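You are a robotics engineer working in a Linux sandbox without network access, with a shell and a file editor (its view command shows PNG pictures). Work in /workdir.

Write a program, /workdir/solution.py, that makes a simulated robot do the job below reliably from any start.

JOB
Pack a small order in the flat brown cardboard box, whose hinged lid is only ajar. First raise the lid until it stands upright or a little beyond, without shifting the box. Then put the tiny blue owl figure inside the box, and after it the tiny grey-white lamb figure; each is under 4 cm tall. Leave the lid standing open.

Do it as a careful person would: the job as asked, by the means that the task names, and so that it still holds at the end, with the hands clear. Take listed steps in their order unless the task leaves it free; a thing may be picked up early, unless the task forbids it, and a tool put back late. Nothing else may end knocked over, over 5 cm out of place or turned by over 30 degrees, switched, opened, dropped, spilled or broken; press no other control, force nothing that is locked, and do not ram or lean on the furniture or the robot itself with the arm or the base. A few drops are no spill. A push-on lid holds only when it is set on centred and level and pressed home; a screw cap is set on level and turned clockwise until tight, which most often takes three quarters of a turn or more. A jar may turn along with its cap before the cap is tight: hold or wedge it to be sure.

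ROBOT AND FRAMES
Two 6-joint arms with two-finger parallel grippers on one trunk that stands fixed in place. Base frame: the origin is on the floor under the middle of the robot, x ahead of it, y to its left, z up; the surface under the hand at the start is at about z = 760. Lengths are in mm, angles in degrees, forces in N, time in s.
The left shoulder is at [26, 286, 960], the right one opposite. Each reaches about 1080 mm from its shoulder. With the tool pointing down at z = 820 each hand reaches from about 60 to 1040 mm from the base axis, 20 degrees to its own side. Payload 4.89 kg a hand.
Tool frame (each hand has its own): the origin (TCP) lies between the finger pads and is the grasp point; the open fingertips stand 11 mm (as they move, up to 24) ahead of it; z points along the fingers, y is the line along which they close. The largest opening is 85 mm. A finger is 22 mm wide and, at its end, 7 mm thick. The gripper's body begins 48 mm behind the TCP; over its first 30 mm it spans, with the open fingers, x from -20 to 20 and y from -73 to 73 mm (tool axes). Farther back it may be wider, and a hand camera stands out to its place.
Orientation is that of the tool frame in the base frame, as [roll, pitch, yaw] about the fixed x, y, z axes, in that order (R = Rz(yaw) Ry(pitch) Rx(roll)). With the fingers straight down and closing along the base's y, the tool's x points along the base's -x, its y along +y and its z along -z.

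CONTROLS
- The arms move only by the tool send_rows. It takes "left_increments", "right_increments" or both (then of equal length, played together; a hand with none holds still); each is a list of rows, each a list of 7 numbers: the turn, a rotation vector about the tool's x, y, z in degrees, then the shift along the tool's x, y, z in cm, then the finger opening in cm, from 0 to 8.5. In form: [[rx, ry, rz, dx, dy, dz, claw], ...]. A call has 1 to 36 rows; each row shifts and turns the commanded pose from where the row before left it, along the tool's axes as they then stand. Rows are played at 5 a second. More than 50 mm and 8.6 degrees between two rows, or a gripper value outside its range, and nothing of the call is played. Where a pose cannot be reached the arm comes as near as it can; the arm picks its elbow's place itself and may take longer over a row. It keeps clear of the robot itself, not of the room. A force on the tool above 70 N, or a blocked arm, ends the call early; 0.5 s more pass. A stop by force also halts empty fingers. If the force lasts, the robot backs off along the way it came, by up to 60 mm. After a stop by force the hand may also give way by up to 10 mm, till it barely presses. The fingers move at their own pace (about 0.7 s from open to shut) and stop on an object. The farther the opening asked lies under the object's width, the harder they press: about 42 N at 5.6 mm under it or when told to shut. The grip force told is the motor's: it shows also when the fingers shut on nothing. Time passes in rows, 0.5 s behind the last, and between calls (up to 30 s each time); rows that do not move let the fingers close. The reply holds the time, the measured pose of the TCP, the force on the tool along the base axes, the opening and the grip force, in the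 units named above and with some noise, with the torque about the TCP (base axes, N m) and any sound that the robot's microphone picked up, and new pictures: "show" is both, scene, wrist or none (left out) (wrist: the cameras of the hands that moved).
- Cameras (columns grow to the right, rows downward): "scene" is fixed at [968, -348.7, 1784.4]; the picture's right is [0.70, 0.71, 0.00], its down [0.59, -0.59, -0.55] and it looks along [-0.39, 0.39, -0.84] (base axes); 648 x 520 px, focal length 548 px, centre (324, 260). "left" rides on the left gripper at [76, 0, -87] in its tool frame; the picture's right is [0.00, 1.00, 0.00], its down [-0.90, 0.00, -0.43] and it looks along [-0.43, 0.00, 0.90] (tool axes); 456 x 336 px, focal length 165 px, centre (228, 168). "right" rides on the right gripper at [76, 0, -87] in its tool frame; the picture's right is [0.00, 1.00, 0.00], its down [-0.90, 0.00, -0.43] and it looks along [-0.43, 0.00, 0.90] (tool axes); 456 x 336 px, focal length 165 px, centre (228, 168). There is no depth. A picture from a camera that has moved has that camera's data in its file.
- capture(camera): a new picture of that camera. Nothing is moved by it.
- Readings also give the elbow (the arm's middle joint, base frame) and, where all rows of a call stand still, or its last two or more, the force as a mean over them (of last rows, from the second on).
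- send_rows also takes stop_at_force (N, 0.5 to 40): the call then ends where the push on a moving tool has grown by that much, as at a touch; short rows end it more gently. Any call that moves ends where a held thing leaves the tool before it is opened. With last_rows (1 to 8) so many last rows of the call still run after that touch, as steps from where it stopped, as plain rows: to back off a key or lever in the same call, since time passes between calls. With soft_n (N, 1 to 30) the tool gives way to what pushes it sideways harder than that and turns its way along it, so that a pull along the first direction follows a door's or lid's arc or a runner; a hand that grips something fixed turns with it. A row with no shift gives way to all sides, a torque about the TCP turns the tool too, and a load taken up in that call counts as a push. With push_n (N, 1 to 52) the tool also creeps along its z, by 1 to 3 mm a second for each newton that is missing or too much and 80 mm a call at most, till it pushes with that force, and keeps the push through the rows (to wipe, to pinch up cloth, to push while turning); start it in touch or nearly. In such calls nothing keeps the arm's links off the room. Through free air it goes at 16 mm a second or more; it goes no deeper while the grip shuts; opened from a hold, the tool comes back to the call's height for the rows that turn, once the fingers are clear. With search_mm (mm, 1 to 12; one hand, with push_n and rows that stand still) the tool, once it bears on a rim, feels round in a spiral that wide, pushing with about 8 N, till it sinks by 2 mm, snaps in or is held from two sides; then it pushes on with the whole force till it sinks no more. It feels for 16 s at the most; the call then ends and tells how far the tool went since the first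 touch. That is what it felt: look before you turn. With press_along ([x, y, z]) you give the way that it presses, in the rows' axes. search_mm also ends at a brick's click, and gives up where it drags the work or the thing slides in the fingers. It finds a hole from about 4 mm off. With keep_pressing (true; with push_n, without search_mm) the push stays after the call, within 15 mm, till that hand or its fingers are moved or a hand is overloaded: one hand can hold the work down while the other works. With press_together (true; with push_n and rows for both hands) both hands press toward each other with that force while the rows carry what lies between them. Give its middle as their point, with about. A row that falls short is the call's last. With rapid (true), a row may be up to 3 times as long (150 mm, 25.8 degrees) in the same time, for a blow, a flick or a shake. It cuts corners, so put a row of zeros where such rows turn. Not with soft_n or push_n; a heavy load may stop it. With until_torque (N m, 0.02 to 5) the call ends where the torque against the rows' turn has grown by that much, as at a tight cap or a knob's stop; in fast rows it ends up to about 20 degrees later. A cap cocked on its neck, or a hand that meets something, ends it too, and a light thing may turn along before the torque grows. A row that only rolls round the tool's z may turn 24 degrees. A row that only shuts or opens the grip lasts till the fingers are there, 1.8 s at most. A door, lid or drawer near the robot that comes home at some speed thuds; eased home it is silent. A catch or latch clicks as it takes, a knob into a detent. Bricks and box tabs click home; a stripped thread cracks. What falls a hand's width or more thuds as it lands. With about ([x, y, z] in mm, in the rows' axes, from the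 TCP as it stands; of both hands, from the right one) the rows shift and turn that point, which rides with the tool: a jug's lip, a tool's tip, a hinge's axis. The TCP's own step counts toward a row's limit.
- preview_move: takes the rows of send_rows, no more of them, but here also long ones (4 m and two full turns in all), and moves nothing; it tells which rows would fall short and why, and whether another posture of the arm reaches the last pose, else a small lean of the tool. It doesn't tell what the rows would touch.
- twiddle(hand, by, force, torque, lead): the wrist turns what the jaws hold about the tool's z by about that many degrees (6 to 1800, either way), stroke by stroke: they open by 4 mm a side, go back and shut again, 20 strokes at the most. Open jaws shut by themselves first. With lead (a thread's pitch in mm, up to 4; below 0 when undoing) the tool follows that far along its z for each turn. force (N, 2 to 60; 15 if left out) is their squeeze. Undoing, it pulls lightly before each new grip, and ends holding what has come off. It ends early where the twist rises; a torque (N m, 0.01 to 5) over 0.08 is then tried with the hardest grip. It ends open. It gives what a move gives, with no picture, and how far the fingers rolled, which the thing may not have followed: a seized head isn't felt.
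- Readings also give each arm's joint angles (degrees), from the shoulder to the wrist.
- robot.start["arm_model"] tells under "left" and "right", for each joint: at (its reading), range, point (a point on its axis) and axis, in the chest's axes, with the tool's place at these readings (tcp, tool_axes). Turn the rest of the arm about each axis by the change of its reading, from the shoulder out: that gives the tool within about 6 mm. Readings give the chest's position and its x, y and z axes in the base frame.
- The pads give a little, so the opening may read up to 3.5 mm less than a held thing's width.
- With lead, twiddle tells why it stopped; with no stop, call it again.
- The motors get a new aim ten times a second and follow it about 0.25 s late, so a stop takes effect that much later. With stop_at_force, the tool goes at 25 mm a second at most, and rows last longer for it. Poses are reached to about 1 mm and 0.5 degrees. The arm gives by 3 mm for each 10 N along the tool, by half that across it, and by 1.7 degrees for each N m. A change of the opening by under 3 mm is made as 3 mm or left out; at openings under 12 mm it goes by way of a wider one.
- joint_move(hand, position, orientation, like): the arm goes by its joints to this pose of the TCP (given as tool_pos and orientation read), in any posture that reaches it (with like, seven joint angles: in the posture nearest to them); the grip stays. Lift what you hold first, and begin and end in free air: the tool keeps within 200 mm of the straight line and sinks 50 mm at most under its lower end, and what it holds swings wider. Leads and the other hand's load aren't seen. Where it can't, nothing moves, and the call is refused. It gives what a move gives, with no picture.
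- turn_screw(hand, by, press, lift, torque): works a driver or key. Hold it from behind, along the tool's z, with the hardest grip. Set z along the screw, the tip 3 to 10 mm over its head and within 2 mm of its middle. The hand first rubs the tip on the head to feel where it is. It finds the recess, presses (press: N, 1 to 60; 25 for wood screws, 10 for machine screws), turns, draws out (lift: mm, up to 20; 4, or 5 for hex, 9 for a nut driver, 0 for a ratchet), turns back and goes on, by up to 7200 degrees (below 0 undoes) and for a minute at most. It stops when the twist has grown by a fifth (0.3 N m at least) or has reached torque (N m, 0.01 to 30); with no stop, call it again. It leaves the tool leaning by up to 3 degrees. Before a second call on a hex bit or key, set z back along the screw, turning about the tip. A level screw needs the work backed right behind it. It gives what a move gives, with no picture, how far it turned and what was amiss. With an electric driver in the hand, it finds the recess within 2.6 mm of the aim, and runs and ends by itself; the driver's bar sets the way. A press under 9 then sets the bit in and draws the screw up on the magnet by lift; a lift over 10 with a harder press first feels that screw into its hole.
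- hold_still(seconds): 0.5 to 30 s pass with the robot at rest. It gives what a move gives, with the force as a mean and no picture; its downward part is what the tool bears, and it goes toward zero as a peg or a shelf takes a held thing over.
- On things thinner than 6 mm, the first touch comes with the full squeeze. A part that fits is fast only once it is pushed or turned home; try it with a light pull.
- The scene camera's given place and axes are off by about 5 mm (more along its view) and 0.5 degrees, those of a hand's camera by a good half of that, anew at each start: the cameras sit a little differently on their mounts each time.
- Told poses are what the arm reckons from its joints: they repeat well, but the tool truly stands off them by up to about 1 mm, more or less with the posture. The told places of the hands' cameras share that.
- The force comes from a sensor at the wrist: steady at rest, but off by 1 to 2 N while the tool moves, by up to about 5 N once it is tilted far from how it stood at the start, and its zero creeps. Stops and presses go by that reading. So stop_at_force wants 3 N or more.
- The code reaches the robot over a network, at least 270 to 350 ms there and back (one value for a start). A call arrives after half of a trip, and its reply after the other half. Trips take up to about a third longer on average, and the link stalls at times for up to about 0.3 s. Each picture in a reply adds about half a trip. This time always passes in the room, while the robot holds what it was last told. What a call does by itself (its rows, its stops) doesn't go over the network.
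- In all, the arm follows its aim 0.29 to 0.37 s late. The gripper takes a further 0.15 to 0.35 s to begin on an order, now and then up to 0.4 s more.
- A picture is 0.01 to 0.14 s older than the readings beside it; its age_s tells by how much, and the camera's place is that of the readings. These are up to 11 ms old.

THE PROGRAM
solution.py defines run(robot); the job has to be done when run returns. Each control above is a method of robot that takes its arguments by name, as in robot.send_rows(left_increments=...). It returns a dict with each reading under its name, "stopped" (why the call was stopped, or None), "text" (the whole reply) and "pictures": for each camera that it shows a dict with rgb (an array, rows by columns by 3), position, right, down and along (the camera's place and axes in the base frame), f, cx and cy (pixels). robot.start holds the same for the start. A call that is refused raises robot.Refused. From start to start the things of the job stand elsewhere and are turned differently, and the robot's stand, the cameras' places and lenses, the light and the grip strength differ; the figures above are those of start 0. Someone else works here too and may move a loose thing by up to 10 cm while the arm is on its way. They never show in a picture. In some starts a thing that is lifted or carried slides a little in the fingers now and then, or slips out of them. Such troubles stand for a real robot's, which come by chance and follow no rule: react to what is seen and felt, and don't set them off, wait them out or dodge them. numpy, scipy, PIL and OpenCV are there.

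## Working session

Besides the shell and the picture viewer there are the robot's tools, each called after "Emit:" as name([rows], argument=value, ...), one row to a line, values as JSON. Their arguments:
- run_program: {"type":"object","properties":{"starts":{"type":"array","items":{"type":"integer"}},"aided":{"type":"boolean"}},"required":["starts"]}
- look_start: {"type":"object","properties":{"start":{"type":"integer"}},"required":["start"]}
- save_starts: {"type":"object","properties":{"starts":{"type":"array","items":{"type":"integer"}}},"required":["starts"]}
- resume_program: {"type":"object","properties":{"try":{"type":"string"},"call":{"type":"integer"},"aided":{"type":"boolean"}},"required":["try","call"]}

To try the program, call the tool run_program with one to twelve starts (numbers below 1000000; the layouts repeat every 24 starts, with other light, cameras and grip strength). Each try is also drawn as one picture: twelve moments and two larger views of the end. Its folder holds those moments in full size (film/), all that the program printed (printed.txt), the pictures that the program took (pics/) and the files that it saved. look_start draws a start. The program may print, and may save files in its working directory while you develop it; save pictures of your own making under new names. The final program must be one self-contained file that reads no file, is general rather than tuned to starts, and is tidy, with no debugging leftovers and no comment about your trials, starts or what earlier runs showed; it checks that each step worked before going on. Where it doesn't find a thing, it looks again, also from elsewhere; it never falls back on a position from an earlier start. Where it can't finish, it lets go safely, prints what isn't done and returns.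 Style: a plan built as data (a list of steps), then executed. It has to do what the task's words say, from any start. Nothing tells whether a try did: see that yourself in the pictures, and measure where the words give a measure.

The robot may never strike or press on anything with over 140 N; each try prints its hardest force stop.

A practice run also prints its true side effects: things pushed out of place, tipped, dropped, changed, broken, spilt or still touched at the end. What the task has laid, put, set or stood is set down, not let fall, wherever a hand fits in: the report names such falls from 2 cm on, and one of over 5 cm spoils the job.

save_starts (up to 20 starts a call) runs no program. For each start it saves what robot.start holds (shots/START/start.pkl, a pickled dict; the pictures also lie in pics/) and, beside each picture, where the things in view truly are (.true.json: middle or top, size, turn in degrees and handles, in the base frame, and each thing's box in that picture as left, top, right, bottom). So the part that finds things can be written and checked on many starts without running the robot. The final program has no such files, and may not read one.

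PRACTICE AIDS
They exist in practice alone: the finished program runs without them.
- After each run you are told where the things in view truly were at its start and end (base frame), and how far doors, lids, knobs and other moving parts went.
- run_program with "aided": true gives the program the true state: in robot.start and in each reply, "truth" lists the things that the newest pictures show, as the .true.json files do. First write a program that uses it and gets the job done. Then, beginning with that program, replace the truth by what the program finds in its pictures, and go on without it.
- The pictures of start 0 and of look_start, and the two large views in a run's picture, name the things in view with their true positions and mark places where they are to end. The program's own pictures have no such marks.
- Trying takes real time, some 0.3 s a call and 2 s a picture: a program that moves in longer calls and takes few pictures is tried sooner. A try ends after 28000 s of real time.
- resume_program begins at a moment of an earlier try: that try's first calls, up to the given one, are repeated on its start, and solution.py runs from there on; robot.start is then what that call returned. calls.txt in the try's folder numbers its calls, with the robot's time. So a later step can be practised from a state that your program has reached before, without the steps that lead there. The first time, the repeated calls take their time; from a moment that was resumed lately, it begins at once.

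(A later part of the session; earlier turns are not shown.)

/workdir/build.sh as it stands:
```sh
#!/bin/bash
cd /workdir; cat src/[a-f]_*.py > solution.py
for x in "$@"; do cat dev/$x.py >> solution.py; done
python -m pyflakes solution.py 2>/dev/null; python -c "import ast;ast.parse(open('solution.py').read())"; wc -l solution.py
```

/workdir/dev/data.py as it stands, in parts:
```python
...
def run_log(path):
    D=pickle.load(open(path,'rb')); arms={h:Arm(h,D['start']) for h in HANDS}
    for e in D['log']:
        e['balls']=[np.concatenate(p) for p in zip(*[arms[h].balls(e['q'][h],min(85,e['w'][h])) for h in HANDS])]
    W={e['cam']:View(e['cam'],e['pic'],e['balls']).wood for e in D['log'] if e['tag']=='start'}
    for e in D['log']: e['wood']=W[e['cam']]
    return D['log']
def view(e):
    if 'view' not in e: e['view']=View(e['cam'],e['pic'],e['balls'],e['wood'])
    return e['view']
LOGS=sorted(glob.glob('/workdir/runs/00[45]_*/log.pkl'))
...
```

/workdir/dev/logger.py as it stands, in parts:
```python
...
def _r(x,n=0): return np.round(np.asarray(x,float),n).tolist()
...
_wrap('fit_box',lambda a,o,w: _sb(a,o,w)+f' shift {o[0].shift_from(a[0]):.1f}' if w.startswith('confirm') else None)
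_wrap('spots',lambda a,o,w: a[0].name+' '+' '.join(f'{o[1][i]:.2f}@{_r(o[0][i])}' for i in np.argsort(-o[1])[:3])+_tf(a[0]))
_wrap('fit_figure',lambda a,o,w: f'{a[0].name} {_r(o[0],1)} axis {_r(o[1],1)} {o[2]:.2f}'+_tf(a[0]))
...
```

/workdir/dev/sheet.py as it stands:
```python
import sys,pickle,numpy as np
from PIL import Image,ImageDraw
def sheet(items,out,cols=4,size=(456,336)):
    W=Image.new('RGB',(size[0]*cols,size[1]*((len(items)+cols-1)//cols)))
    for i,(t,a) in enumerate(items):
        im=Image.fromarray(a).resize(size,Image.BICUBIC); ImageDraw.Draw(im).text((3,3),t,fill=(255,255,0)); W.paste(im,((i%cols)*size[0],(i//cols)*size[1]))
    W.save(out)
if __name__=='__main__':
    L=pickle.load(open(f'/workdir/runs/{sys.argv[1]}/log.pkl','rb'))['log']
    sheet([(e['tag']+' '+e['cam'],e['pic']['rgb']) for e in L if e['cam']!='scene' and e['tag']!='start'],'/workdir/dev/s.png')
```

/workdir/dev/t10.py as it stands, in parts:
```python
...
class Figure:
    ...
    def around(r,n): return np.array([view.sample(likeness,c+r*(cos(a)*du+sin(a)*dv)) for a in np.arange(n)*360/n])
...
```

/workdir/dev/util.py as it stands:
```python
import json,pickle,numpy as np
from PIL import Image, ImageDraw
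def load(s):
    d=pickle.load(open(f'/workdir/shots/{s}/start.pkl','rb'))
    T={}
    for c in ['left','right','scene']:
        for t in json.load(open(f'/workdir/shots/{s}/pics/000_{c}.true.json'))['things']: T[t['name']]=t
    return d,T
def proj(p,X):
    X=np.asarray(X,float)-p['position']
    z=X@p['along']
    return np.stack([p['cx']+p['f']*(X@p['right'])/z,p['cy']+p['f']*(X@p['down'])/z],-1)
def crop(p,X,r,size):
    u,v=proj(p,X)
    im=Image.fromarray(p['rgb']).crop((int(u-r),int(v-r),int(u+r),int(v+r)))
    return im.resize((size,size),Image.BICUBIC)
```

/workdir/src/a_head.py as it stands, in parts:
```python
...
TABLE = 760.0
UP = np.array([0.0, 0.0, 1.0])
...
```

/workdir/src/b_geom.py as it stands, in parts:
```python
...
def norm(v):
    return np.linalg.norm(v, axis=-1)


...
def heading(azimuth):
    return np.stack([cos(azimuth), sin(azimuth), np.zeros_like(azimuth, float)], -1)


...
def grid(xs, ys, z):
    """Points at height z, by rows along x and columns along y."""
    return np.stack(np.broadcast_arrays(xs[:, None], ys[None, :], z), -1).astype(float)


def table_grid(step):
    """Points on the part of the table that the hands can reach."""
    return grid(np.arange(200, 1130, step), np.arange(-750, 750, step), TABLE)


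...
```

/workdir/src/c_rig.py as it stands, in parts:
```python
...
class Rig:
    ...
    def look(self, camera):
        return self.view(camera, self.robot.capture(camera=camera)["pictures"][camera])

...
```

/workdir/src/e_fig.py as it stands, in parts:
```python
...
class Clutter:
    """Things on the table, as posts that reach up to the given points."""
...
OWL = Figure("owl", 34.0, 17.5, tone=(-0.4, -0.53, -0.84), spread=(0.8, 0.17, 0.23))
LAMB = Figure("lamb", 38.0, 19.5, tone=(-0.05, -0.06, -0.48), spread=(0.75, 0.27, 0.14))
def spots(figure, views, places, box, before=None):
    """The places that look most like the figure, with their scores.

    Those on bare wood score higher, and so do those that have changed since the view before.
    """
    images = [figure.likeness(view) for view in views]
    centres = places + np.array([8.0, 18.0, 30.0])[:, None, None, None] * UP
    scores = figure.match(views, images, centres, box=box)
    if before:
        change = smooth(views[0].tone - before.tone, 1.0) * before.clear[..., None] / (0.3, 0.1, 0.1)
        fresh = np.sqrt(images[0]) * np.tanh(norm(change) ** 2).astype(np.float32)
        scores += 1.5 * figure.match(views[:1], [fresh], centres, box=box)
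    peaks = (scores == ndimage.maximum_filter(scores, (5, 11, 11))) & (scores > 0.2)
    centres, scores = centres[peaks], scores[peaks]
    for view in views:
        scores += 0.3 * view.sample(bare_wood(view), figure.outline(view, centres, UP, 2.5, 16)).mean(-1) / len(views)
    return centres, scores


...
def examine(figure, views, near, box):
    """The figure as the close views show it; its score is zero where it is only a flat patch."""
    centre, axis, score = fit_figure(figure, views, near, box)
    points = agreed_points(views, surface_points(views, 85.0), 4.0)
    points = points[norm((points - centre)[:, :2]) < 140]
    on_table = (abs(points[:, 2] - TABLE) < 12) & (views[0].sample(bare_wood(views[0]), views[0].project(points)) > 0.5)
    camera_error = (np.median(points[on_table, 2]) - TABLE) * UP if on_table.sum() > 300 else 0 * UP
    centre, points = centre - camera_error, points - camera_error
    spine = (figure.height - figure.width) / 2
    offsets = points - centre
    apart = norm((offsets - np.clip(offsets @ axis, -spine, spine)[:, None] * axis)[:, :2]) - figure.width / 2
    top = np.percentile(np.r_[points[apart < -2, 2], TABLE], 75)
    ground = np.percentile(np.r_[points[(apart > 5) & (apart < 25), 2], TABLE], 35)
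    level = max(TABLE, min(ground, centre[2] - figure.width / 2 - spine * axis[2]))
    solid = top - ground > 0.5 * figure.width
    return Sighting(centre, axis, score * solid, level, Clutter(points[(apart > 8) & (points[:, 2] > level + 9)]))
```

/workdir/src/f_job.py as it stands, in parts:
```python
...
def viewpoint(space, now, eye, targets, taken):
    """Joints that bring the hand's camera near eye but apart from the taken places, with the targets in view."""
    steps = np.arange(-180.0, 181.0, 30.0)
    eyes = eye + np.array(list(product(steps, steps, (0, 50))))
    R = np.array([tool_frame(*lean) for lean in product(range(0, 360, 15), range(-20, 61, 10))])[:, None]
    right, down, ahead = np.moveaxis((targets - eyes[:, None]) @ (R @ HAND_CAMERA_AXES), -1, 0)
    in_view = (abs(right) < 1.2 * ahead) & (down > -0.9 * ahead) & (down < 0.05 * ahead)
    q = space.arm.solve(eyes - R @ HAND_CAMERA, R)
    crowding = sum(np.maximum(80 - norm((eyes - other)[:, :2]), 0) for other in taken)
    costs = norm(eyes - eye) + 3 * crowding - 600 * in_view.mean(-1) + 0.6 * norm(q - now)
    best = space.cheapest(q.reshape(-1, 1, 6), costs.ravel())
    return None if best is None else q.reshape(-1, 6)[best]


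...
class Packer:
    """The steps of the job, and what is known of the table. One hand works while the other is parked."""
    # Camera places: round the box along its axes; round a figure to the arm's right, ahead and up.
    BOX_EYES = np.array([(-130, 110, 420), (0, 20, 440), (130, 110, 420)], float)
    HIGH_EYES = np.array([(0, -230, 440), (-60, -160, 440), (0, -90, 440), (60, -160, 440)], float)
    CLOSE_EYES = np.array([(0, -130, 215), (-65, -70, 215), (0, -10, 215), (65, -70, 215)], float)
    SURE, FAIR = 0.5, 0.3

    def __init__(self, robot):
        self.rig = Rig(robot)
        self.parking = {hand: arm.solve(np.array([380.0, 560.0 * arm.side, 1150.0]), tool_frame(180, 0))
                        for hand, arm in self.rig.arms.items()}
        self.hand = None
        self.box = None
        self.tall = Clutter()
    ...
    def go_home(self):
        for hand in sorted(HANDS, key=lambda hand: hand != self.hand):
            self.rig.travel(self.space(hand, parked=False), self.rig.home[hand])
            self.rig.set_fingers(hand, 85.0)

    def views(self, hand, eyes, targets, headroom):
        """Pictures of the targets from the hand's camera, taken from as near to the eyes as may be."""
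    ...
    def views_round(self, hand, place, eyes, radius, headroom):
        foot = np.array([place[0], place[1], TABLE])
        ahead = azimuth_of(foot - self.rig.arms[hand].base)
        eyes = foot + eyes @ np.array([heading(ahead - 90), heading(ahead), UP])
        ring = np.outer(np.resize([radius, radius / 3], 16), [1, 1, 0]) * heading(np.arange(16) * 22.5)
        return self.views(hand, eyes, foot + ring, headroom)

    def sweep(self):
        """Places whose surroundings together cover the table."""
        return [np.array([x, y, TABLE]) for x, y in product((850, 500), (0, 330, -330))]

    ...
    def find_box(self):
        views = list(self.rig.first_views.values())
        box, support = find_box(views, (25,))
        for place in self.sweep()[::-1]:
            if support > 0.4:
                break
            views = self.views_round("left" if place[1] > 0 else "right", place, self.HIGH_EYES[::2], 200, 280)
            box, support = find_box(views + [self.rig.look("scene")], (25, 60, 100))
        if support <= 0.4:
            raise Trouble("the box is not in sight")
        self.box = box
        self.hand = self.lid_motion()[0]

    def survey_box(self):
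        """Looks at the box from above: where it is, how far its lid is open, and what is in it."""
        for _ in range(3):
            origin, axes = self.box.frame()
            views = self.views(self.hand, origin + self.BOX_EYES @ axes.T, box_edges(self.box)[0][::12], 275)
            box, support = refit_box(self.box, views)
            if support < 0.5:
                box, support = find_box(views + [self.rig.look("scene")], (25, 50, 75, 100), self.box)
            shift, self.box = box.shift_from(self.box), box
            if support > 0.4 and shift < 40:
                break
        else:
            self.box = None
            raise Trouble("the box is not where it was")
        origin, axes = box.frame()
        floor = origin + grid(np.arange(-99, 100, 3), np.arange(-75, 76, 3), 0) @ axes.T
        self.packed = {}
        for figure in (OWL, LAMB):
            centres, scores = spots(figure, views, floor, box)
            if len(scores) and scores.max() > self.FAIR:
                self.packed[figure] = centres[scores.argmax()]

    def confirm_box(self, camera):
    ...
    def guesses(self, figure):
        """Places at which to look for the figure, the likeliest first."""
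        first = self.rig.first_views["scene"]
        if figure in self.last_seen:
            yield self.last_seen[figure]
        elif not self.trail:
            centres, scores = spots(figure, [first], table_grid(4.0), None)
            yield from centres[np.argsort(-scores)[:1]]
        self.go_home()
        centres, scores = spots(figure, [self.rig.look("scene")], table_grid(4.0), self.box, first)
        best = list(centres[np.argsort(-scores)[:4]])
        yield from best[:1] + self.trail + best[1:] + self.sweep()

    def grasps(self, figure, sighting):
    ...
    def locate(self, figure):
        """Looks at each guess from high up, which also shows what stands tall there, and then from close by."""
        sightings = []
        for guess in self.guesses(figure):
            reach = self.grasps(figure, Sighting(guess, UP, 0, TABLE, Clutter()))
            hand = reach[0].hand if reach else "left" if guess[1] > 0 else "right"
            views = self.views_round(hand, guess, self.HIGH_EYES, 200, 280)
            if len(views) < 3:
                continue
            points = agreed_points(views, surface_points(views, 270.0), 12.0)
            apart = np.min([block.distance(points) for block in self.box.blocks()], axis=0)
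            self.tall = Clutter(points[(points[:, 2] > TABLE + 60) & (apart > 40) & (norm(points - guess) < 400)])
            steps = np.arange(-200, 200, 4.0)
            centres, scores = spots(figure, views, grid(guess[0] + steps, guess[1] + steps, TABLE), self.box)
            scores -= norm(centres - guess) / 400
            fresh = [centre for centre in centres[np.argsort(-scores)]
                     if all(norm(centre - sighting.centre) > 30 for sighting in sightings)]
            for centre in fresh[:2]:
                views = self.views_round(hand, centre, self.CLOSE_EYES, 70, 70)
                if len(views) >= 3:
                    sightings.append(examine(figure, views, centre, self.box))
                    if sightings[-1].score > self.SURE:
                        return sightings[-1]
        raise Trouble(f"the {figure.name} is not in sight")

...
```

```bash
cd /workdir/dev; cat > t12.py <<'E'
from data import *
np.set_printoptions(precision=1,suppress=True,linewidth=200)
for p in LOGS[:10]:
    L=run_log(p)
    for F in (OWL,LAMB):
        n=F.name[:3]; es=[e for e in L if e['tag'] in(n+'look0',n+'look1',n+'look2',n+'look3')][-4:]
        X=np.array(es[-1]['T'][F.name+' figure']['centre']) if es else None
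        es=[e for e in es if norm(np.array(e['T'][F.name+' figure']['centre'])-X)<3]
        if len(es)<3: continue
        t0=time.time(); s=examine(F,[view(e) for e in es],X+[12,-10,0],None)
        print(p[18:25],F.name,len(es),'err',s.centre-X,s.axis,round(s.score,2),'level',round(s.level,1),s.around.tree.n,round(time.time()-t0,1))
E
python t12.py
```

```text
start0/ owl 3 err [-2.1 -0.4  1.9] [0. 0. 1.] 0.7 level 760.7 1985 1.2
start0/ lamb 3 err [-2.5  1.1  4.6] [0. 0. 1.] 0.83 level 760.0 1229 1.2
start1/ owl 4 err [-2.6 -2.2  2.3] [0. 0. 1.] 0.74 level 762.1 1650 2.1
start1/ lamb 4 err [ 1.4 -3.3  3.4] [0. 0. 1.] 0.84 level 760.0 1342 2.1
start24 owl 3 err [-3.   0.5  1.4] [-1.   0.3  0. ] 0.65 level 760.0 1450 1.2
start24 lamb 3 err [-2.5  3.6  3.8] [0. 0. 1.] 0.0 level 763.8 1304 1.2
start26 owl 3 err [2.6 0.6 1.4] [0. 0. 1.] 0.71 level 761.0 1727 1.3
start26 lamb 3 err [0.4 0.8 5.4] [0. 0. 1.] 0.83 level 760.4 1202 1.2
start27 owl 4 err [-0.7  0.1  2.2] [0. 0. 1.] 0.71 level 761.7 2007 2.0
start27 lamb 4 err [-0.4  0.3  3.8] [0. 0. 1.] 0.79 level 760.0 2322 2.1
start28 owl 4 err [-0.9  3.4  2.3] [0. 0. 1.] 0.74 level 761.5 1898 2.1
start28 lamb 3 err [2.  1.5 1. ] [0. 0. 1.] 0.77 level 761.0 135 1.2
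start29 owl 4 err [ 0.2 -1.4  3.2] [0. 0. 1.] 0.73 level 762.4 1812 2.0
start29 lamb 3 err [-2.4 -1.4  4.6] [0. 0. 1.] 0.86 level 760.0 686 1.2
start30 owl 4 err [-1.7  1.4  2.9] [0. 0. 1.] 0.75 level 761.7 1737 2.1
start30 lamb 4 err [-1.   2.1  3.9] [0. 0. 1.] 0.8 level 760.1 1580 2.2
start31 owl 4 err [-1.2 -3.8  2.3] [0. 0. 1.] 0.74 level 761.8 1490 2.1
start31 lamb 4 err [-5.  -2.5  4.4] [0. 0. 1.] 0.84 level 760.0 540 2.3
start32 owl 4 err [-2.8  1.5  3. ] [0. 0. 1.] 0.72 level 762.3 1609 2.2
```

```bash
cd /workdir; python - <<'E'
p='/workdir/src/e_fig.py'; s=open(p).read()
s=s.replace("""    top = np.percentile(np.r_[points[apart < -2, 2], TABLE], 75)
""","")
s=s.replace("solid = top - ground > 0.5 * figure.width","solid = centre[2] - ground > 0.3 * figure.width")
open(p,'w').write(s)
E
./build.sh logger
```

```text
1301 solution.py
```

Emit:
run_program(starts=[31,7], aided=true)

```text
start 31: the program ran to its end; ended at 132 s after 58 calls; force stops 0; side effects: none; picture: runs/006_start31/film.png
truly, at the start (base frame, mm): mailer lid middle [320.0, -65.0, 857.0], turned to 23.6 degrees (shut 0.0, open 115.0); owl figure middle [869.0, 32.0, 777.0], turned -148.0 degrees; mailer box top [318.0, -65.0, 762.0], turned 95.0 degrees; lamb figure middle [1010.0, -89.0, 779.0], turned -141.0 degrees
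truly, at the end (base frame, mm): mailer lid middle [218.0, -73.0, 914.0], turned to 100.8 degrees (shut 0.0, open 115.0); owl figure middle [324.0, -98.0, 780.0], turned 63.0 degrees; mailer box top [318.0, -65.0, 762.0], turned 95.0 degrees; lamb figure middle [1010.0, -89.0, 779.0], turned -141.0 degrees
truly, parts that move: mailer lid turns from 0 (shut) to 115 (open) degrees: 23.6 at the start, 23.6 to 100.8 on the way, 100.8 at the end; postal scale tare button slides from 0 (shut) to 2 (open) mm: -0 at the start, -0 to -0 on the way, -0 at the end; flamingo pencil pouch flap turns from 0 (shut) to 40 (open) degrees: -0 at the start, -0 to -0 on the way, -0 at the end; flamingo pencil pouch zip slider slides from 0 (shut) to 209 (open) mm: 0 at the start, 0 to 0 on the way, 0 at the end; mesh zip pouch zip slider slides from 0 (shut) to 181 (open) mm: 0 at the start, 0 to 0 on the way, 0 at the end; mesh zip pouch flap turns from 0 (shut) to 40 (open) degrees: -0 at the start, -0 to -0 on the way, -0 at the end
The order is packed.

start 7: the program ran to its end; ended at 210 s after 109 calls; force stops 0; side effects: none; picture: runs/006_start7/film.png
truly, at the start (base frame, mm): mailer lid middle [320.0, -65.0, 857.0], turned to 23.6 degrees (shut 0.0, open 115.0); owl figure middle [869.0, 32.0, 777.0], turned -148.0 degrees; lamb figure middle [1010.0, -89.0, 779.0], turned -141.0 degrees; postal scale middle [610.0, -410.0, 769.0], turned -90.0 degrees; postal scale tare button middle [524.0, -465.0, 779.0], slid to -0.0 (shut 0.0, open 2.0)
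truly, at the end (base frame, mm): mailer lid middle [218.0, -73.0, 914.0], turned to 100.6 degrees (shut 0.0, open 115.0); owl figure middle [322.0, -34.0, 780.0], turned 8.0 degrees; mailer box top [318.0, -65.0, 762.0], turned 95.0 degrees; lamb figure middle [1010.0, -89.0, 779.0], turned -141.0 degrees; postal scale middle [610.0, -410.0, 769.0], turned -90.0 degrees; postal scale tare button middle [524.0, -465.0, 779.0], slid to -0.0 (shut 0.0, open 2.0)
truly, parts that move: mailer lid turns from 0 (shut) to 115 (open) degrees: 23.6 at the start, 23.6 to 100.6 on the way, 100.6 at the end; postal scale tare button slides from 0 (shut) to 2 (open) mm: -0 at the start, -0 to -0 on the way, -0 at the end; flamingo pencil pouch flap turns from 0 (shut) to 40 (open) degrees: -0 at the start, -0 to -0 on the way, -0 at the end; mesh zip pouch flap turns from 0 (shut) to 40 (open) degrees: -0 at the start, -0 to -0 on the way, -0 at the end; flamingo pencil pouch zip slider slides from 0 (shut) to 209 (open) mm: 0 at the start, 0 to 0 on the way, 0 at the end; mesh zip pouch zip slider slides from 0 (shut) to 181 (open) mm: 0 at the start, 0 to 0 on the way, 0 at the end
The order is packed.
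```

```bash
cd /workdir; cat runs/006_start31/dev.txt; echo; cat runs/006_start7/dev.txt; python dev/sheet.py 006_start31
```

```text
refit_box find_box<find_box [313.9, -62.1, 4.7, 22.8] sup 0.68 err [-3.8, 3.2, 0.1, -0.8] 0.3s
refit_box survey_box [316.8, -64.3, 4.4, 22.8] sup 0.63 err [-0.9, 0.9, -0.2, -0.8] 0.4s
spots survey_box owl  true [869.0, 32.0, 777.0] tilt 0 0.2s
spots survey_box lamb  true [1010.0, -89.0, 779.0] tilt 0 0.2s
shut left 0.0
fit_box confirm_box<raise_lid [316.0, -61.7, 4.4, 22.8] sup 0.75 err [-1.7, 3.6, -0.2, -0.8] shift 2.7 0.0s
follow raise_lid  short [0.8, -0.9, -0.4] w 0.0
refit_box survey_box [314.4, -67.3, 4.3, 102.3] sup 0.70 err [-3.3, -2.0, -0.3, 1.5] 0.3s
spots survey_box owl  true [869.0, 32.0, 777.0] tilt 0 0.2s
spots survey_box lamb  true [1010.0, -89.0, 779.0] tilt 0 0.2s
spots guesses<locate<pick owl 0.86@[860.0, 42.0, 768.0] 0.52@[856.0, 122.0, 790.0] 0.39@[692.0, 210.0, 790.0] true [869.0, 32.0, 777.0] tilt 0 0.7s
surface_points locate<pick ok 2.1s
spots locate<pick owl 0.68@[864.0, 30.0, 778.0] 0.59@[688.0, 186.0, 778.0] 0.50@[780.0, 226.0, 768.0] true [869.0, 32.0, 777.0] tilt 0 0.4s
fit_figure locate<pick owl [864.8, 31.6, 779.0] axis [0.0, 0.0, 1.0] 0.74 true [869.0, 32.0, 777.0] tilt 0 0.3s
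surface_points locate<pick ok 2.2s
examine locate<pick [864.8, 31.6, 779.2] score 0.74 level 762.0 n 2215 2.6s
placing left tilt 15 az 0.0 [862.2, 31.6, 793.1] -> ([329.0, -95.0, 793.0], -150.0, 15.0)
follow pick  short [-0.2, 0.7, -0.2] w 43.9
fit_figure pick owl [865.8, 28.3, 779.2] axis [0.0, 0.0, 1.0] 0.84 true [869.0, 32.0, 777.0] tilt 0 0.0s
follow pick  short [0.2, -0.4, 0.2] w 43.9
shut left 16.8
placing left tilt 15 az 0.0 [863.2, 28.3, 793.1] -> ([329.0, -95.0, 793.0], -150.0, 15.0)
fit_box confirm_box<carry [316.4, -63.1, 4.2, 102.3] sup 0.71 err [-1.3, 2.1, -0.3, 1.5] shift 4.7 0.0s
follow carry  short [0.3, 0.2, -0.2] w 16.8
follow carry stopped in row 8 (left hand): the force on the tool changed by as much short [0.1, 0.1, 17.2] w 16.8
refit_box survey_box [315.0, -67.9, 4.4, 102.6] sup 0.71 err [-2.7, -2.7, -0.2, 1.8] 0.3s
spots survey_box owl 0.74@[317.0, -98.0, 778.0] true [324.0, -98.0, 780.0] tilt 0 0.2s
spots survey_box lamb 0.33@[329.0, -97.0, 790.0] true [1010.0, -89.0, 779.0] tilt 0 0.2s
cpu 13

refit_box find_box<find_box [319.3, -62.9, 3.9, 22.1] sup 0.67 err [1.6, 2.4, -0.7, -1.5] 0.3s
refit_box survey_box [319.2, -64.8, 4.5, 23.0] sup 0.63 err [1.4, 0.4, -0.0, -0.6] 0.4s
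spots survey_box owl  true [869.0, 32.0, 777.0] tilt 0 0.2s
spots survey_box lamb  true [1010.0, -89.0, 779.0] tilt 0 0.2s
shut left 0.0
fit_box confirm_box<raise_lid [320.2, -63.2, 4.5, 23.0] sup 0.73 err [2.5, 2.0, -0.1, -0.6] shift 2.0 0.0s
follow raise_lid  short [0.0, -0.1, 0.0] w 0.0
refit_box survey_box [318.5, -65.6, 4.6, 103.4] sup 0.69 err [0.8, -0.4, -0.0, 2.9] 0.3s
spots survey_box owl  true [869.0, 32.0, 777.0] tilt 0 0.2s
spots survey_box lamb  true [1010.0, -89.0, 779.0] tilt 0 0.2s
spots guesses<locate<pick owl 0.91@[740.0, 278.0, 778.0] 0.82@[856.0, 38.0, 768.0] 0.61@[836.0, 218.0, 790.0] true [869.0, 32.0, 777.0] tilt 0 0.7s
surface_points locate<pick ok 2.4s
spots locate<pick owl 0.63@[740.0, 266.0, 778.0] 0.39@[768.0, 390.0, 768.0] 0.34@[776.0, 226.0, 768.0] true [869.0, 32.0, 777.0] tilt 0 0.4s
fit_figure locate<pick owl [741.0, 270.1, 774.9] axis [-1.0, 0.3, 0.0] 0.35 true [869.0, 32.0, 777.0] tilt 0 0.3s
surface_points locate<pick ok 2.3s
examine locate<pick [741.0, 270.1, 769.8] score 0.00 level 761.0 n 5887 2.7s
fit_figure locate<pick owl [779.8, 223.6, 768.5] axis [0.9, 0.5, 0.0] 0.24 true [869.0, 32.0, 777.0] tilt 0 0.3s
surface_points locate<pick ok 2.5s
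examine locate<pick [779.8, 223.6, 768.5] score 0.00 level 760.0 n 7182 2.9s
spots guesses<locate<pick owl 0.91@[740.0, 278.0, 778.0] 0.86@[856.0, 38.0, 768.0] 0.62@[836.0, 218.0, 790.0] true [869.0, 32.0, 777.0] tilt 0 1.4s
surface_points locate<pick ok 2.8s
spots locate<pick owl 0.54@[744.0, 270.0, 768.0] 0.33@[868.0, 182.0, 768.0] 0.33@[848.0, 218.0, 768.0] true [869.0, 32.0, 777.0] tilt 0 0.4s
fit_figure locate<pick owl [752.7, 318.5, 772.8] axis [1.0, 0.0, 0.0] 0.22 true [869.0, 32.0, 777.0] tilt 0 0.3s
surface_points locate<pick ok 2.3s
examine locate<pick [752.7, 318.5, 768.0] score 0.00 level 760.0 n 5158 2.6s
fit_figure locate<pick owl [769.0, 360.0, 769.2] axis [-0.3, 1.0, 0.0] 0.18 true [869.0, 32.0, 777.0] tilt 0 0.3s
surface_points locate<pick ok 2.6s
examine locate<pick [769.0, 360.0, 765.5] score 0.00 level 760.0 n 3679 3.0s
surface_points locate<pick ok 2.6s
spots locate<pick owl 0.78@[876.0, 30.0, 768.0] 0.46@[780.0, 226.0, 768.0] 0.43@[856.0, 98.0, 790.0] true [869.0, 32.0, 777.0] tilt 0 0.4s
fit_figure locate<pick owl [871.5, 30.6, 783.0] axis [0.0, 0.0, 1.0] 0.72 true [869.0, 32.0, 777.0] tilt 0 0.3s
surface_points locate<pick ok 2.5s
examine locate<pick [871.5, 30.6, 777.2] score 0.72 level 760.2 n 2047 2.9s
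placing left tilt 15 az 10.0 [869.0, 30.2, 791.2] -> ([329.0, -36.0, 793.0], 165.0, 15.0)
follow pick  short [-0.4, -0.2, 0.5] w 44.0
fit_figure pick owl [865.6, 29.1, 777.2] axis [0.0, 0.0, 1.0] 0.79 true [869.0, 32.0, 777.0] tilt 0 0.0s
follow pick  short [0.5, -0.2, -0.4] w 44.0
shut left 17.3
placing left tilt 15 az 10.0 [863.1, 28.7, 791.2] -> ([329.0, -36.0, 793.0], 165.0, 15.0)
fit_box confirm_box<carry [320.4, -65.6, 4.7, 103.4] sup 0.74 err [2.6, -0.4, 0.1, 2.9] shift 2.1 0.0s
follow carry  short [-0.5, 0.5, -0.1] w 17.3
follow carry stopped in row 9 (left hand): the force on the tool changed by as much short [-0.6, 0.3, 15.0] w 17.3
refit_box survey_box [324.5, -67.4, 4.7, 104.3] sup 0.68 err [6.7, -2.2, 0.1, 3.7] 0.4s
spots survey_box owl 0.83@[325.0, -34.0, 778.0] true [322.0, -34.0, 780.0] tilt 0 0.2s
spots survey_box lamb 0.32@[334.0, -40.0, 778.0] true [1010.0, -89.0, 779.0] tilt 0 0.2s
cpu 36
```

View /workdir/dev/s.png

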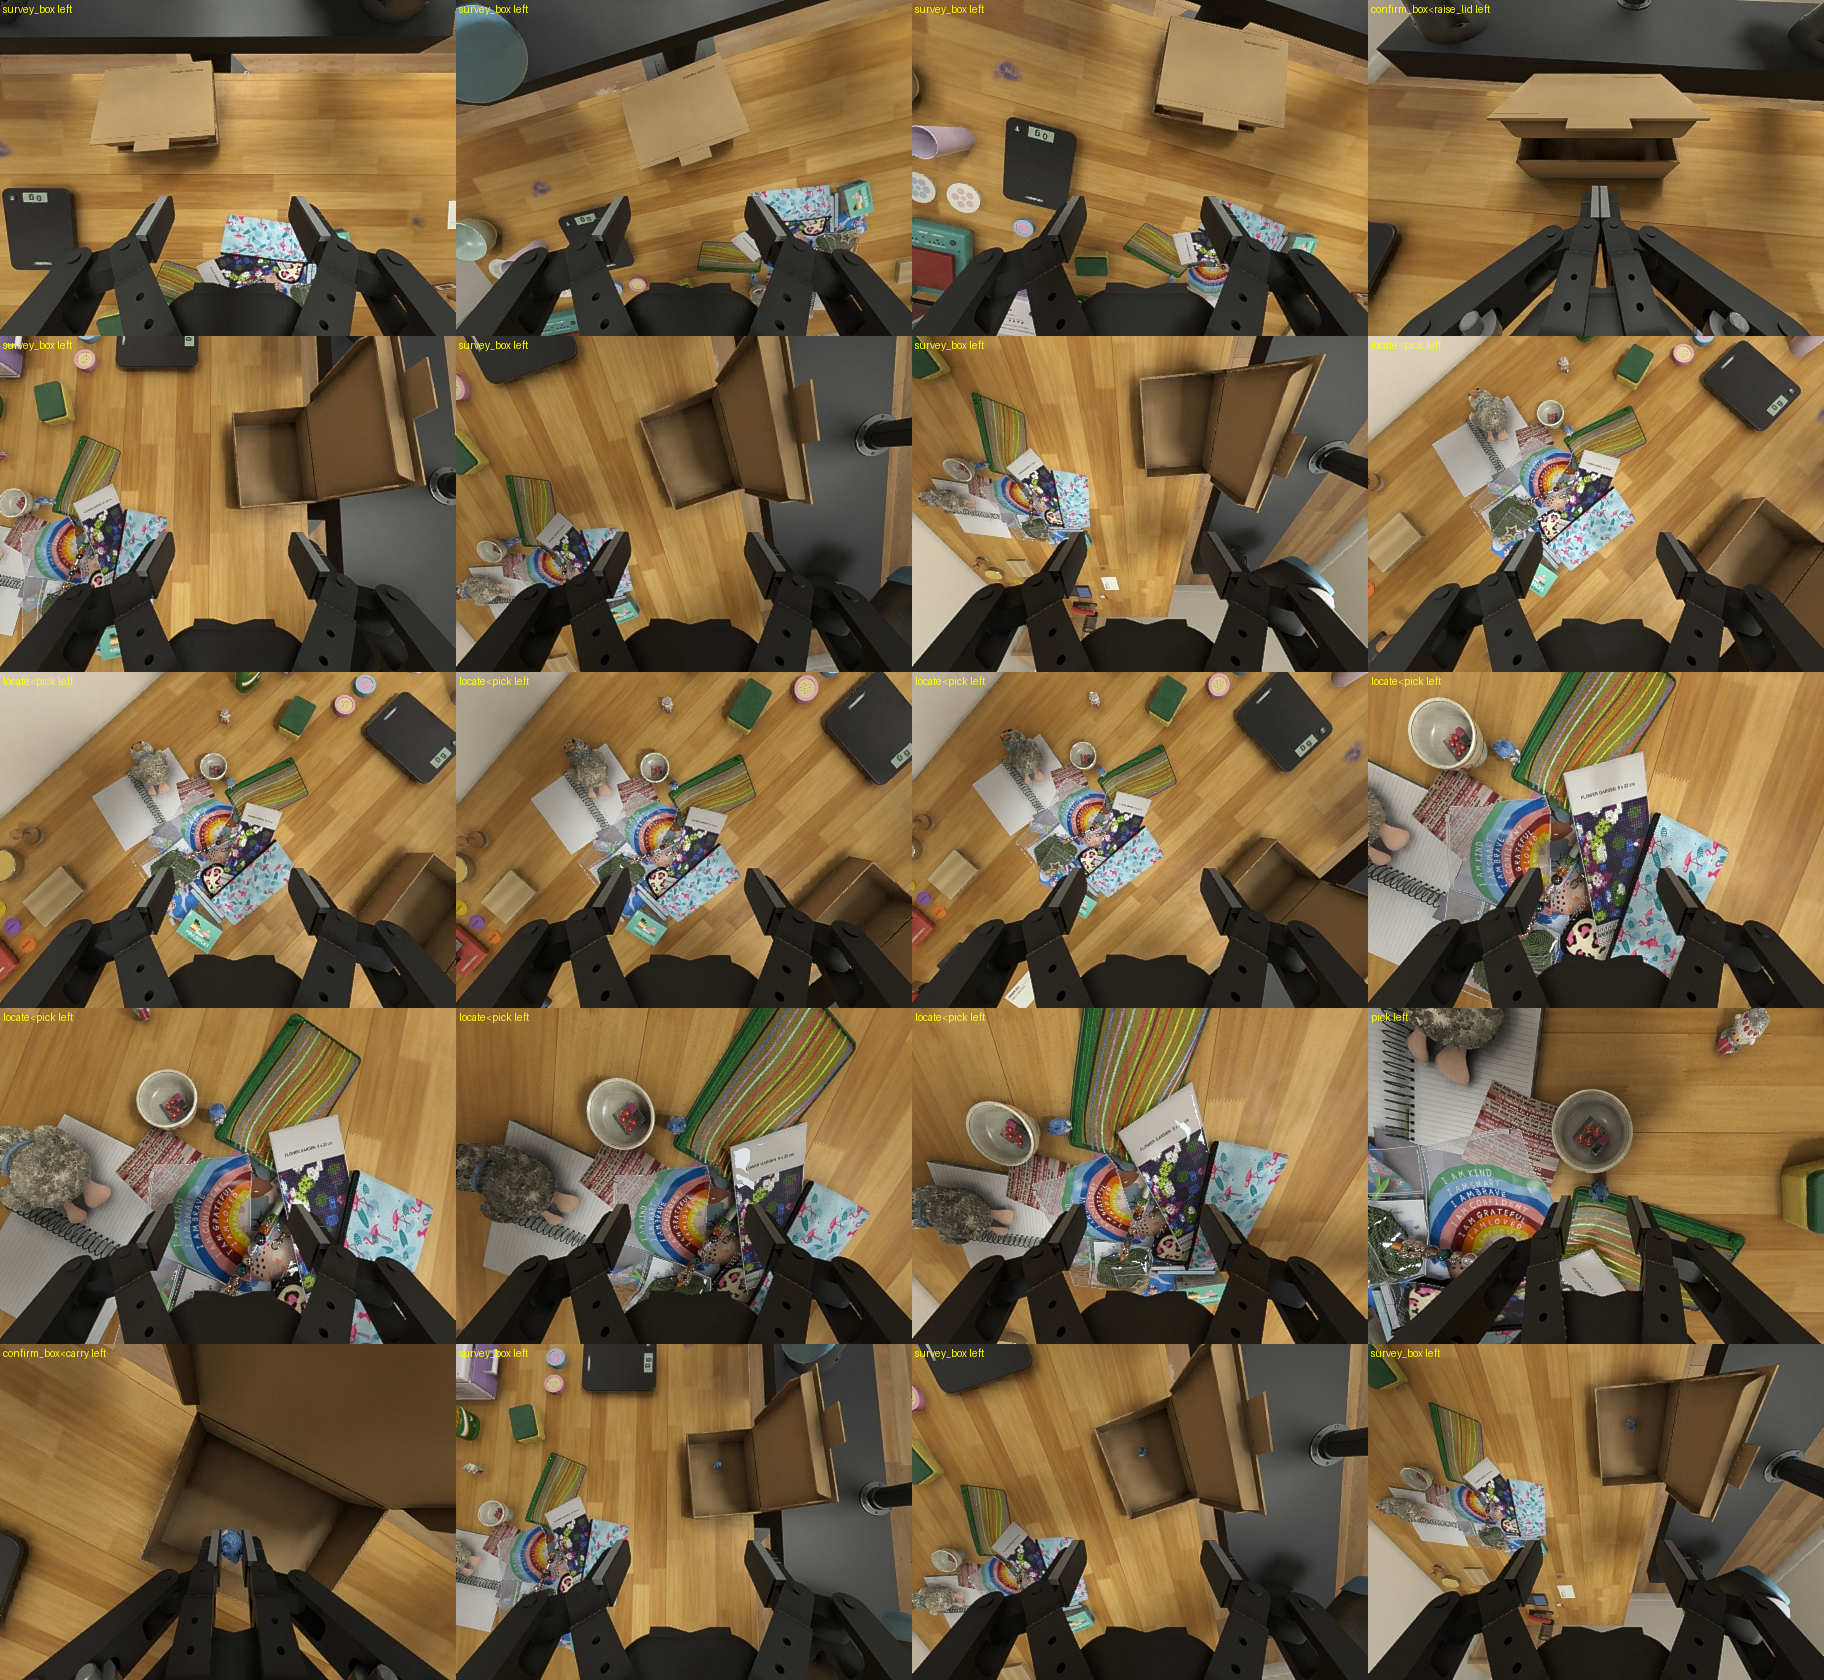

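```bash
cd /workdir; python - <<'E'
p='/workdir/src/f_job.py'; s=open(p).read()
def rep(a,b):
    global s
    assert s.count(a)==1,a
    s=s.replace(a,b)
rep("""            centres, scores = spots(figure, views, floor, box)
            if len(scores) and scores.max() > self.FAIR:
                self.packed[figure] = centres[scores.argmax()]
""","""            for centre, score in spots(figure, views, floor, box):
                if score > self.FAIR and all(norm((centre - other)[:2]) > 17 for other in self.packed.values()):
                    self.packed[figure] = centre
                    break
""")
rep("SURE, FAIR = 0.5, 0.3","SURE, FAIR = 0.5, 0.38")
rep("""        first = self.rig.first_views["scene"]
        if figure in self.last_seen:
            yield self.last_seen[figure]
        elif not self.trail:
            centres, scores = spots(figure, [first], table_grid(4.0), None)
            yield from centres[np.argsort(-scores)[:1]]
        self.go_home()
        centres, scores = spots(figure, [self.rig.look("scene")], table_grid(4.0), self.box, first)
        best = list(centres[np.argsort(-scores)[:4]])
        yield from best[:1] + self.trail + best[1:] + self.sweep()
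""","""        first = self.rig.first_views["scene"]
        if figure in self.last_seen:
            yield self.last_seen[figure]
        elif not self.trail:
            yield from (centre for centre, _ in spots(figure, [first], table_grid(4.0), None)[:2])
        self.go_home()
        best = [centre for centre, _ in spots(figure, [self.rig.look("scene")], table_grid(4.0), self.box, first)]
        yield from best[:1] + self.trail + best[1:4] + self.sweep()
""")
rep("""            centres, scores = spots(figure, views, grid(guess[0] + steps, guess[1] + steps, TABLE), self.box)
            scores -= norm(centres - guess) / 400
            fresh = [centre for centre in centres[np.argsort(-scores)]
                     if all(norm(centre - sighting.centre) > 30 for sighting in sightings)]
            for centre in fresh[:2]:
""","""            found = spots(figure, views, grid(guess[0] + steps, guess[1] + steps, TABLE), self.box)
            fresh = [centre for centre, score in sorted(found, key=lambda spot: norm(spot[0] - guess) / 400 - spot[1])
                     if (score > 0.45 or norm(centre - guess) < 30)
                     and all(norm(centre - sighting.centre) > 30 for sighting in sightings)]
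            for centre in fresh[:2]:
""")
rep("""            self.tall = Clutter(points[(points[:, 2] > TABLE + 60) & (apart > 40) & (norm(points - guess) < 400)])
""","""            self.tall = Clutter(points[(points[:, 2] > TABLE + 55) & (apart > 40) & (norm(points - guess) < 400)])
""")
rep("""    in_view = (abs(right) < 1.2 * ahead) & (down > -0.9 * ahead) & (down < 0.05 * ahead)
""","""    in_view = (abs(right) < 1.2 * ahead) & (down > -0.9 * ahead) & (down < 0.1 * ahead)
""")
rep("""        ring = np.outer(np.resize([radius, radius / 3], 16), [1, 1, 0]) * heading(np.arange(16) * 22.5)
        return self.views(hand, eyes, foot + ring, headroom)
""","""        ring = radius * (heading(ahead + np.arange(0, 360, 45)) + 0.7 * UP)
        return self.views(hand, eyes, foot + np.vstack([ring, ring / 3]), headroom)
""")
s=s.replace("self.HIGH_EYES, 200, 280","self.HIGH_EYES, 170, 280").replace("self.HIGH_EYES[::2], 200, 280","self.HIGH_EYES[::2], 170, 280").replace("self.CLOSE_EYES, 70, 70","self.CLOSE_EYES, 60, 70")
open(p,'w').write(s)
p='/workdir/src/e_fig.py'; s=open(p).read()
rep("""    return centres, scores
""","""    return sorted(zip(centres, scores), key=lambda spot: -spot[1])
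""")
rep("The places that look most like the figure, with their scores.","The centres above these places that look like the figure, each with its score, the best first.")
open(p,'w').write(s)
p='/workdir/dev/logger.py'; s=open(p).read()
rep("""' '.join(f'{o[1][i]:.2f}@{_r(o[0][i])}' for i in np.argsort(-o[1])[:3])""","""' '.join(f'{s:.2f}@{_r(c)}' for c,s in o[:3])""")
open(p,'w').write(s)
E
./build.sh logger
```

```text
1300 solution.py
```

Emit:
run_program(starts=[31,14,3], aided=true)

```text
start 31: the program ran to its end; ended at 284 s after 120 calls; force stops 0; side effects: none; picture: runs/007_start31/film.png
truly, at the start (base frame, mm): mailer lid middle [320.0, -65.0, 857.0], turned to 23.6 degrees (shut 0.0, open 115.0); owl figure middle [869.0, 32.0, 777.0], turned -148.0 degrees; mailer box top [318.0, -65.0, 762.0], turned 95.0 degrees; lamb figure middle [1010.0, -89.0, 779.0], turned -141.0 degrees
truly, at the end (base frame, mm): mailer lid middle [217.0, -73.0, 914.0], turned to 100.9 degrees (shut 0.0, open 115.0); owl figure middle [327.0, -97.0, 780.0], turned 63.0 degrees; mailer box top [318.0, -65.0, 762.0], turned 95.0 degrees; lamb figure middle [300.0, -6.0, 782.0], turned -45.0 degrees
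truly, parts that move: mailer lid turns from 0 (shut) to 115 (open) degrees: 23.6 at the start, 23.6 to 100.9 on the way, 100.9 at the end; postal scale tare button slides from 0 (shut) to 2 (open) mm: -0 at the start, -0 to -0 on the way, -0 at the end; flamingo pencil pouch flap turns from 0 (shut) to 40 (open) degrees: -0 at the start, -0 to -0 on the way, -0 at the end; flamingo pencil pouch zip slider slides from 0 (shut) to 209 (open) mm: 0 at the start, 0 to 0 on the way, 0 at the end; mesh zip pouch zip slider slides from 0 (shut) to 181 (open) mm: 0 at the start, 0 to 0 on the way, 0 at the end; mesh zip pouch flap turns from 0 (shut) to 40 (open) degrees: -0 at the start, -0 to -0 on the way, -0 at the end; heat press power key slides from 0 (shut) to 2 (open) mm: -0 at the start, -0 to -0 on the way, -0 at the end; small spray bottle trigger turns from 0 (shut) to 20 (open) degrees: -0 at the start, -0 to -0 on the way, -0 at the end
The order is packed.

start 14: the program ran to its end; ended at 287 s after 121 calls; force stops 0; side effects: none; picture: runs/007_start14/film.png
truly, at the start (base frame, mm): mailer lid middle [505.0, -139.0, 857.0], turned to 23.6 degrees (shut 0.0, open 115.0); owl figure middle [869.0, 82.0, 777.0], turned -148.0 degrees; lamb figure middle [938.0, -86.0, 779.0], turned 84.0 degrees; flamingo pencil pouch flap middle [640.0, 222.0, 773.0], turned to -0.0 degrees (shut 0.0, open 40.0); gem painting kit middle [717.0, 160.0, 770.0], turned -90.0 degrees; postal scale tare button middle [524.0, -415.0, 779.0], slid to -0.0 (shut 0.0, open 2.0); postal scale middle [610.0, -360.0, 769.0], turned -90.0 degrees; mailer box middle [505.0, -137.0, 790.0], turned -14.0 degrees; wrapped leopard purse middle [702.0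, 288.0, 772.0], turned -90.0 degrees
truly, at the end (base frame, mm): mailer lid middle [528.0, -41.0, 914.0], turned to 99.8 degrees (shut 0.0, open 115.0); owl figure middle [477.0, -135.0, 780.0], turned -58.0 degrees; mailer box top [505.0, -137.0, 762.0], turned -14.0 degrees; lamb figure middle [526.0, -183.0, 782.0], turned -140.0 degrees; flamingo pencil pouch flap middle [640.0, 222.0, 773.0], turned to -0.0 degrees (shut 0.0, open 40.0); gem painting kit middle [717.0, 160.0, 770.0], turned -90.0 degrees; postal scale tare button middle [524.0, -415.0, 779.0], slid to -0.0 (shut 0.0, open 2.0); postal scale middle [610.0, -360.0, 769.0], turned -90.0 degrees; wrapped leopard purse middle [702.0, 288.0, 772.0], turned -90.0 degrees; mailer box middle [505.0, -137.0, 790.0], turned -14.0 degrees; satin pouch middle [761.0, 180.0, 762.0], turned -90.0 degrees
truly, parts that move: mailer lid turns from 0 (shut) to 115 (open) degrees: 23.6 at the start, 23.6 to 99.8 on the way, 99.8 at the end; flamingo pencil pouch flap turns from 0 (shut) to 40 (open) degrees: -0 at the start, -0 to -0 on the way, -0 at the end; postal scale tare button slides from 0 (shut) to 2 (open) mm: -0 at the start, -0 to -0 on the way, -0 at the end; mesh zip pouch zip slider slides from 0 (shut) to 181 (open) mm: 0 at the start, 0 to 0 on the way, 0 at the end; mesh zip pouch flap turns from 0 (shut) to 40 (open) degrees: -0 at the start, -0 to -0 on the way, -0 at the end; small spray bottle trigger turns from 0 (shut) to 20 (open) degrees: -0 at the start, -0 to -0 on the way, -0 at the end; start key slides from 0 (shut) to 2 (open) mm: -0 at the start, -0 to -0 on the way, -0 at the end; heat press power key slides from 0 (shut) to 2 (open) mm: -0 at the start, -0 to -0 on the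 way, -0 at the end
The order is packed.

start 3: the program ran to its end; ended at 219 s after 94 calls; force stops 0; side effects: none; picture: runs/007_start3/film.png
truly, at the start (base frame, mm): mailer lid middle [446.0, -87.0, 857.0], turned to 23.6 degrees (shut 0.0, open 115.0); owl figure middle [869.0, 132.0, 777.0], turned -148.0 degrees; lamb figure middle [1019.0, 147.0, 779.0], turned 163.0 degrees; postal scale tare button middle [524.0, -365.0, 779.0], slid to -0.0 (shut 0.0, open 2.0); postal scale middle [610.0, -310.0, 769.0], turned -90.0 degrees; flamingo pencil pouch flap middle [640.0, 272.0, 773.0], turned to -0.0 degrees (shut 0.0, open 40.0); bead cup middle [590.0, -510.0, 803.0], turned -90.0 degrees; gem painting kit middle [717.0, 210.0, 770.0], turned -90.0 degrees
truly, at the end (base frame, mm): mailer lid middle [496.0, 3.0, 914.0], turned to 101.0 degrees (shut 0.0, open 115.0); owl figure middle [475.0, -107.0, 780.0], turned -105.0 degrees; mailer box top [447.0, -85.0, 762.0], turned -29.0 degrees; lamb figure middle [411.0, -97.0, 782.0], turned -155.0 degrees; postal scale tare button middle [524.0, -365.0, 779.0], slid to -0.0 (shut 0.0, open 2.0); postal scale middle [610.0, -310.0, 769.0], turned -90.0 degrees; flamingo pencil pouch flap middle [640.0, 272.0, 773.0], turned to -0.0 degrees (shut 0.0, open 40.0); bead cup middle [590.0, -510.0, 803.0], turned -90.0 degrees; gem painting kit middle [717.0, 210.0, 770.0], turned -90.0 degrees
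truly, parts that move: mailer lid turns from 0 (shut) to 115 (open) degrees: 23.6 at the start, 23.6 to 101 on the way, 101 at the end; postal scale tare button slides from 0 (shut) to 2 (open) mm: -0 at the start, -0 to -0 on the way, -0 at the end; flamingo pencil pouch flap turns from 0 (shut) to 40 (open) degrees: -0 at the start, -0 to -0 on the way, -0 at the end; mesh zip pouch zip slider slides from 0 (shut) to 181 (open) mm: 0 at the start, 0 to 0 on the way, 0 at the end; mesh zip pouch flap turns from 0 (shut) to 40 (open) degrees: -0 at the start, -0 to -0 on the way, -0 at the end; small spray bottle trigger turns from 0 (shut) to 20 (open) degrees: -0 at the start, -0 to -0 on the way, -0 at the end; notebook cover turns from 0 (shut) to 180 (open) degrees: 180 at the start, 180 to 180 on the way, 180 at the end
The order is packed.
```

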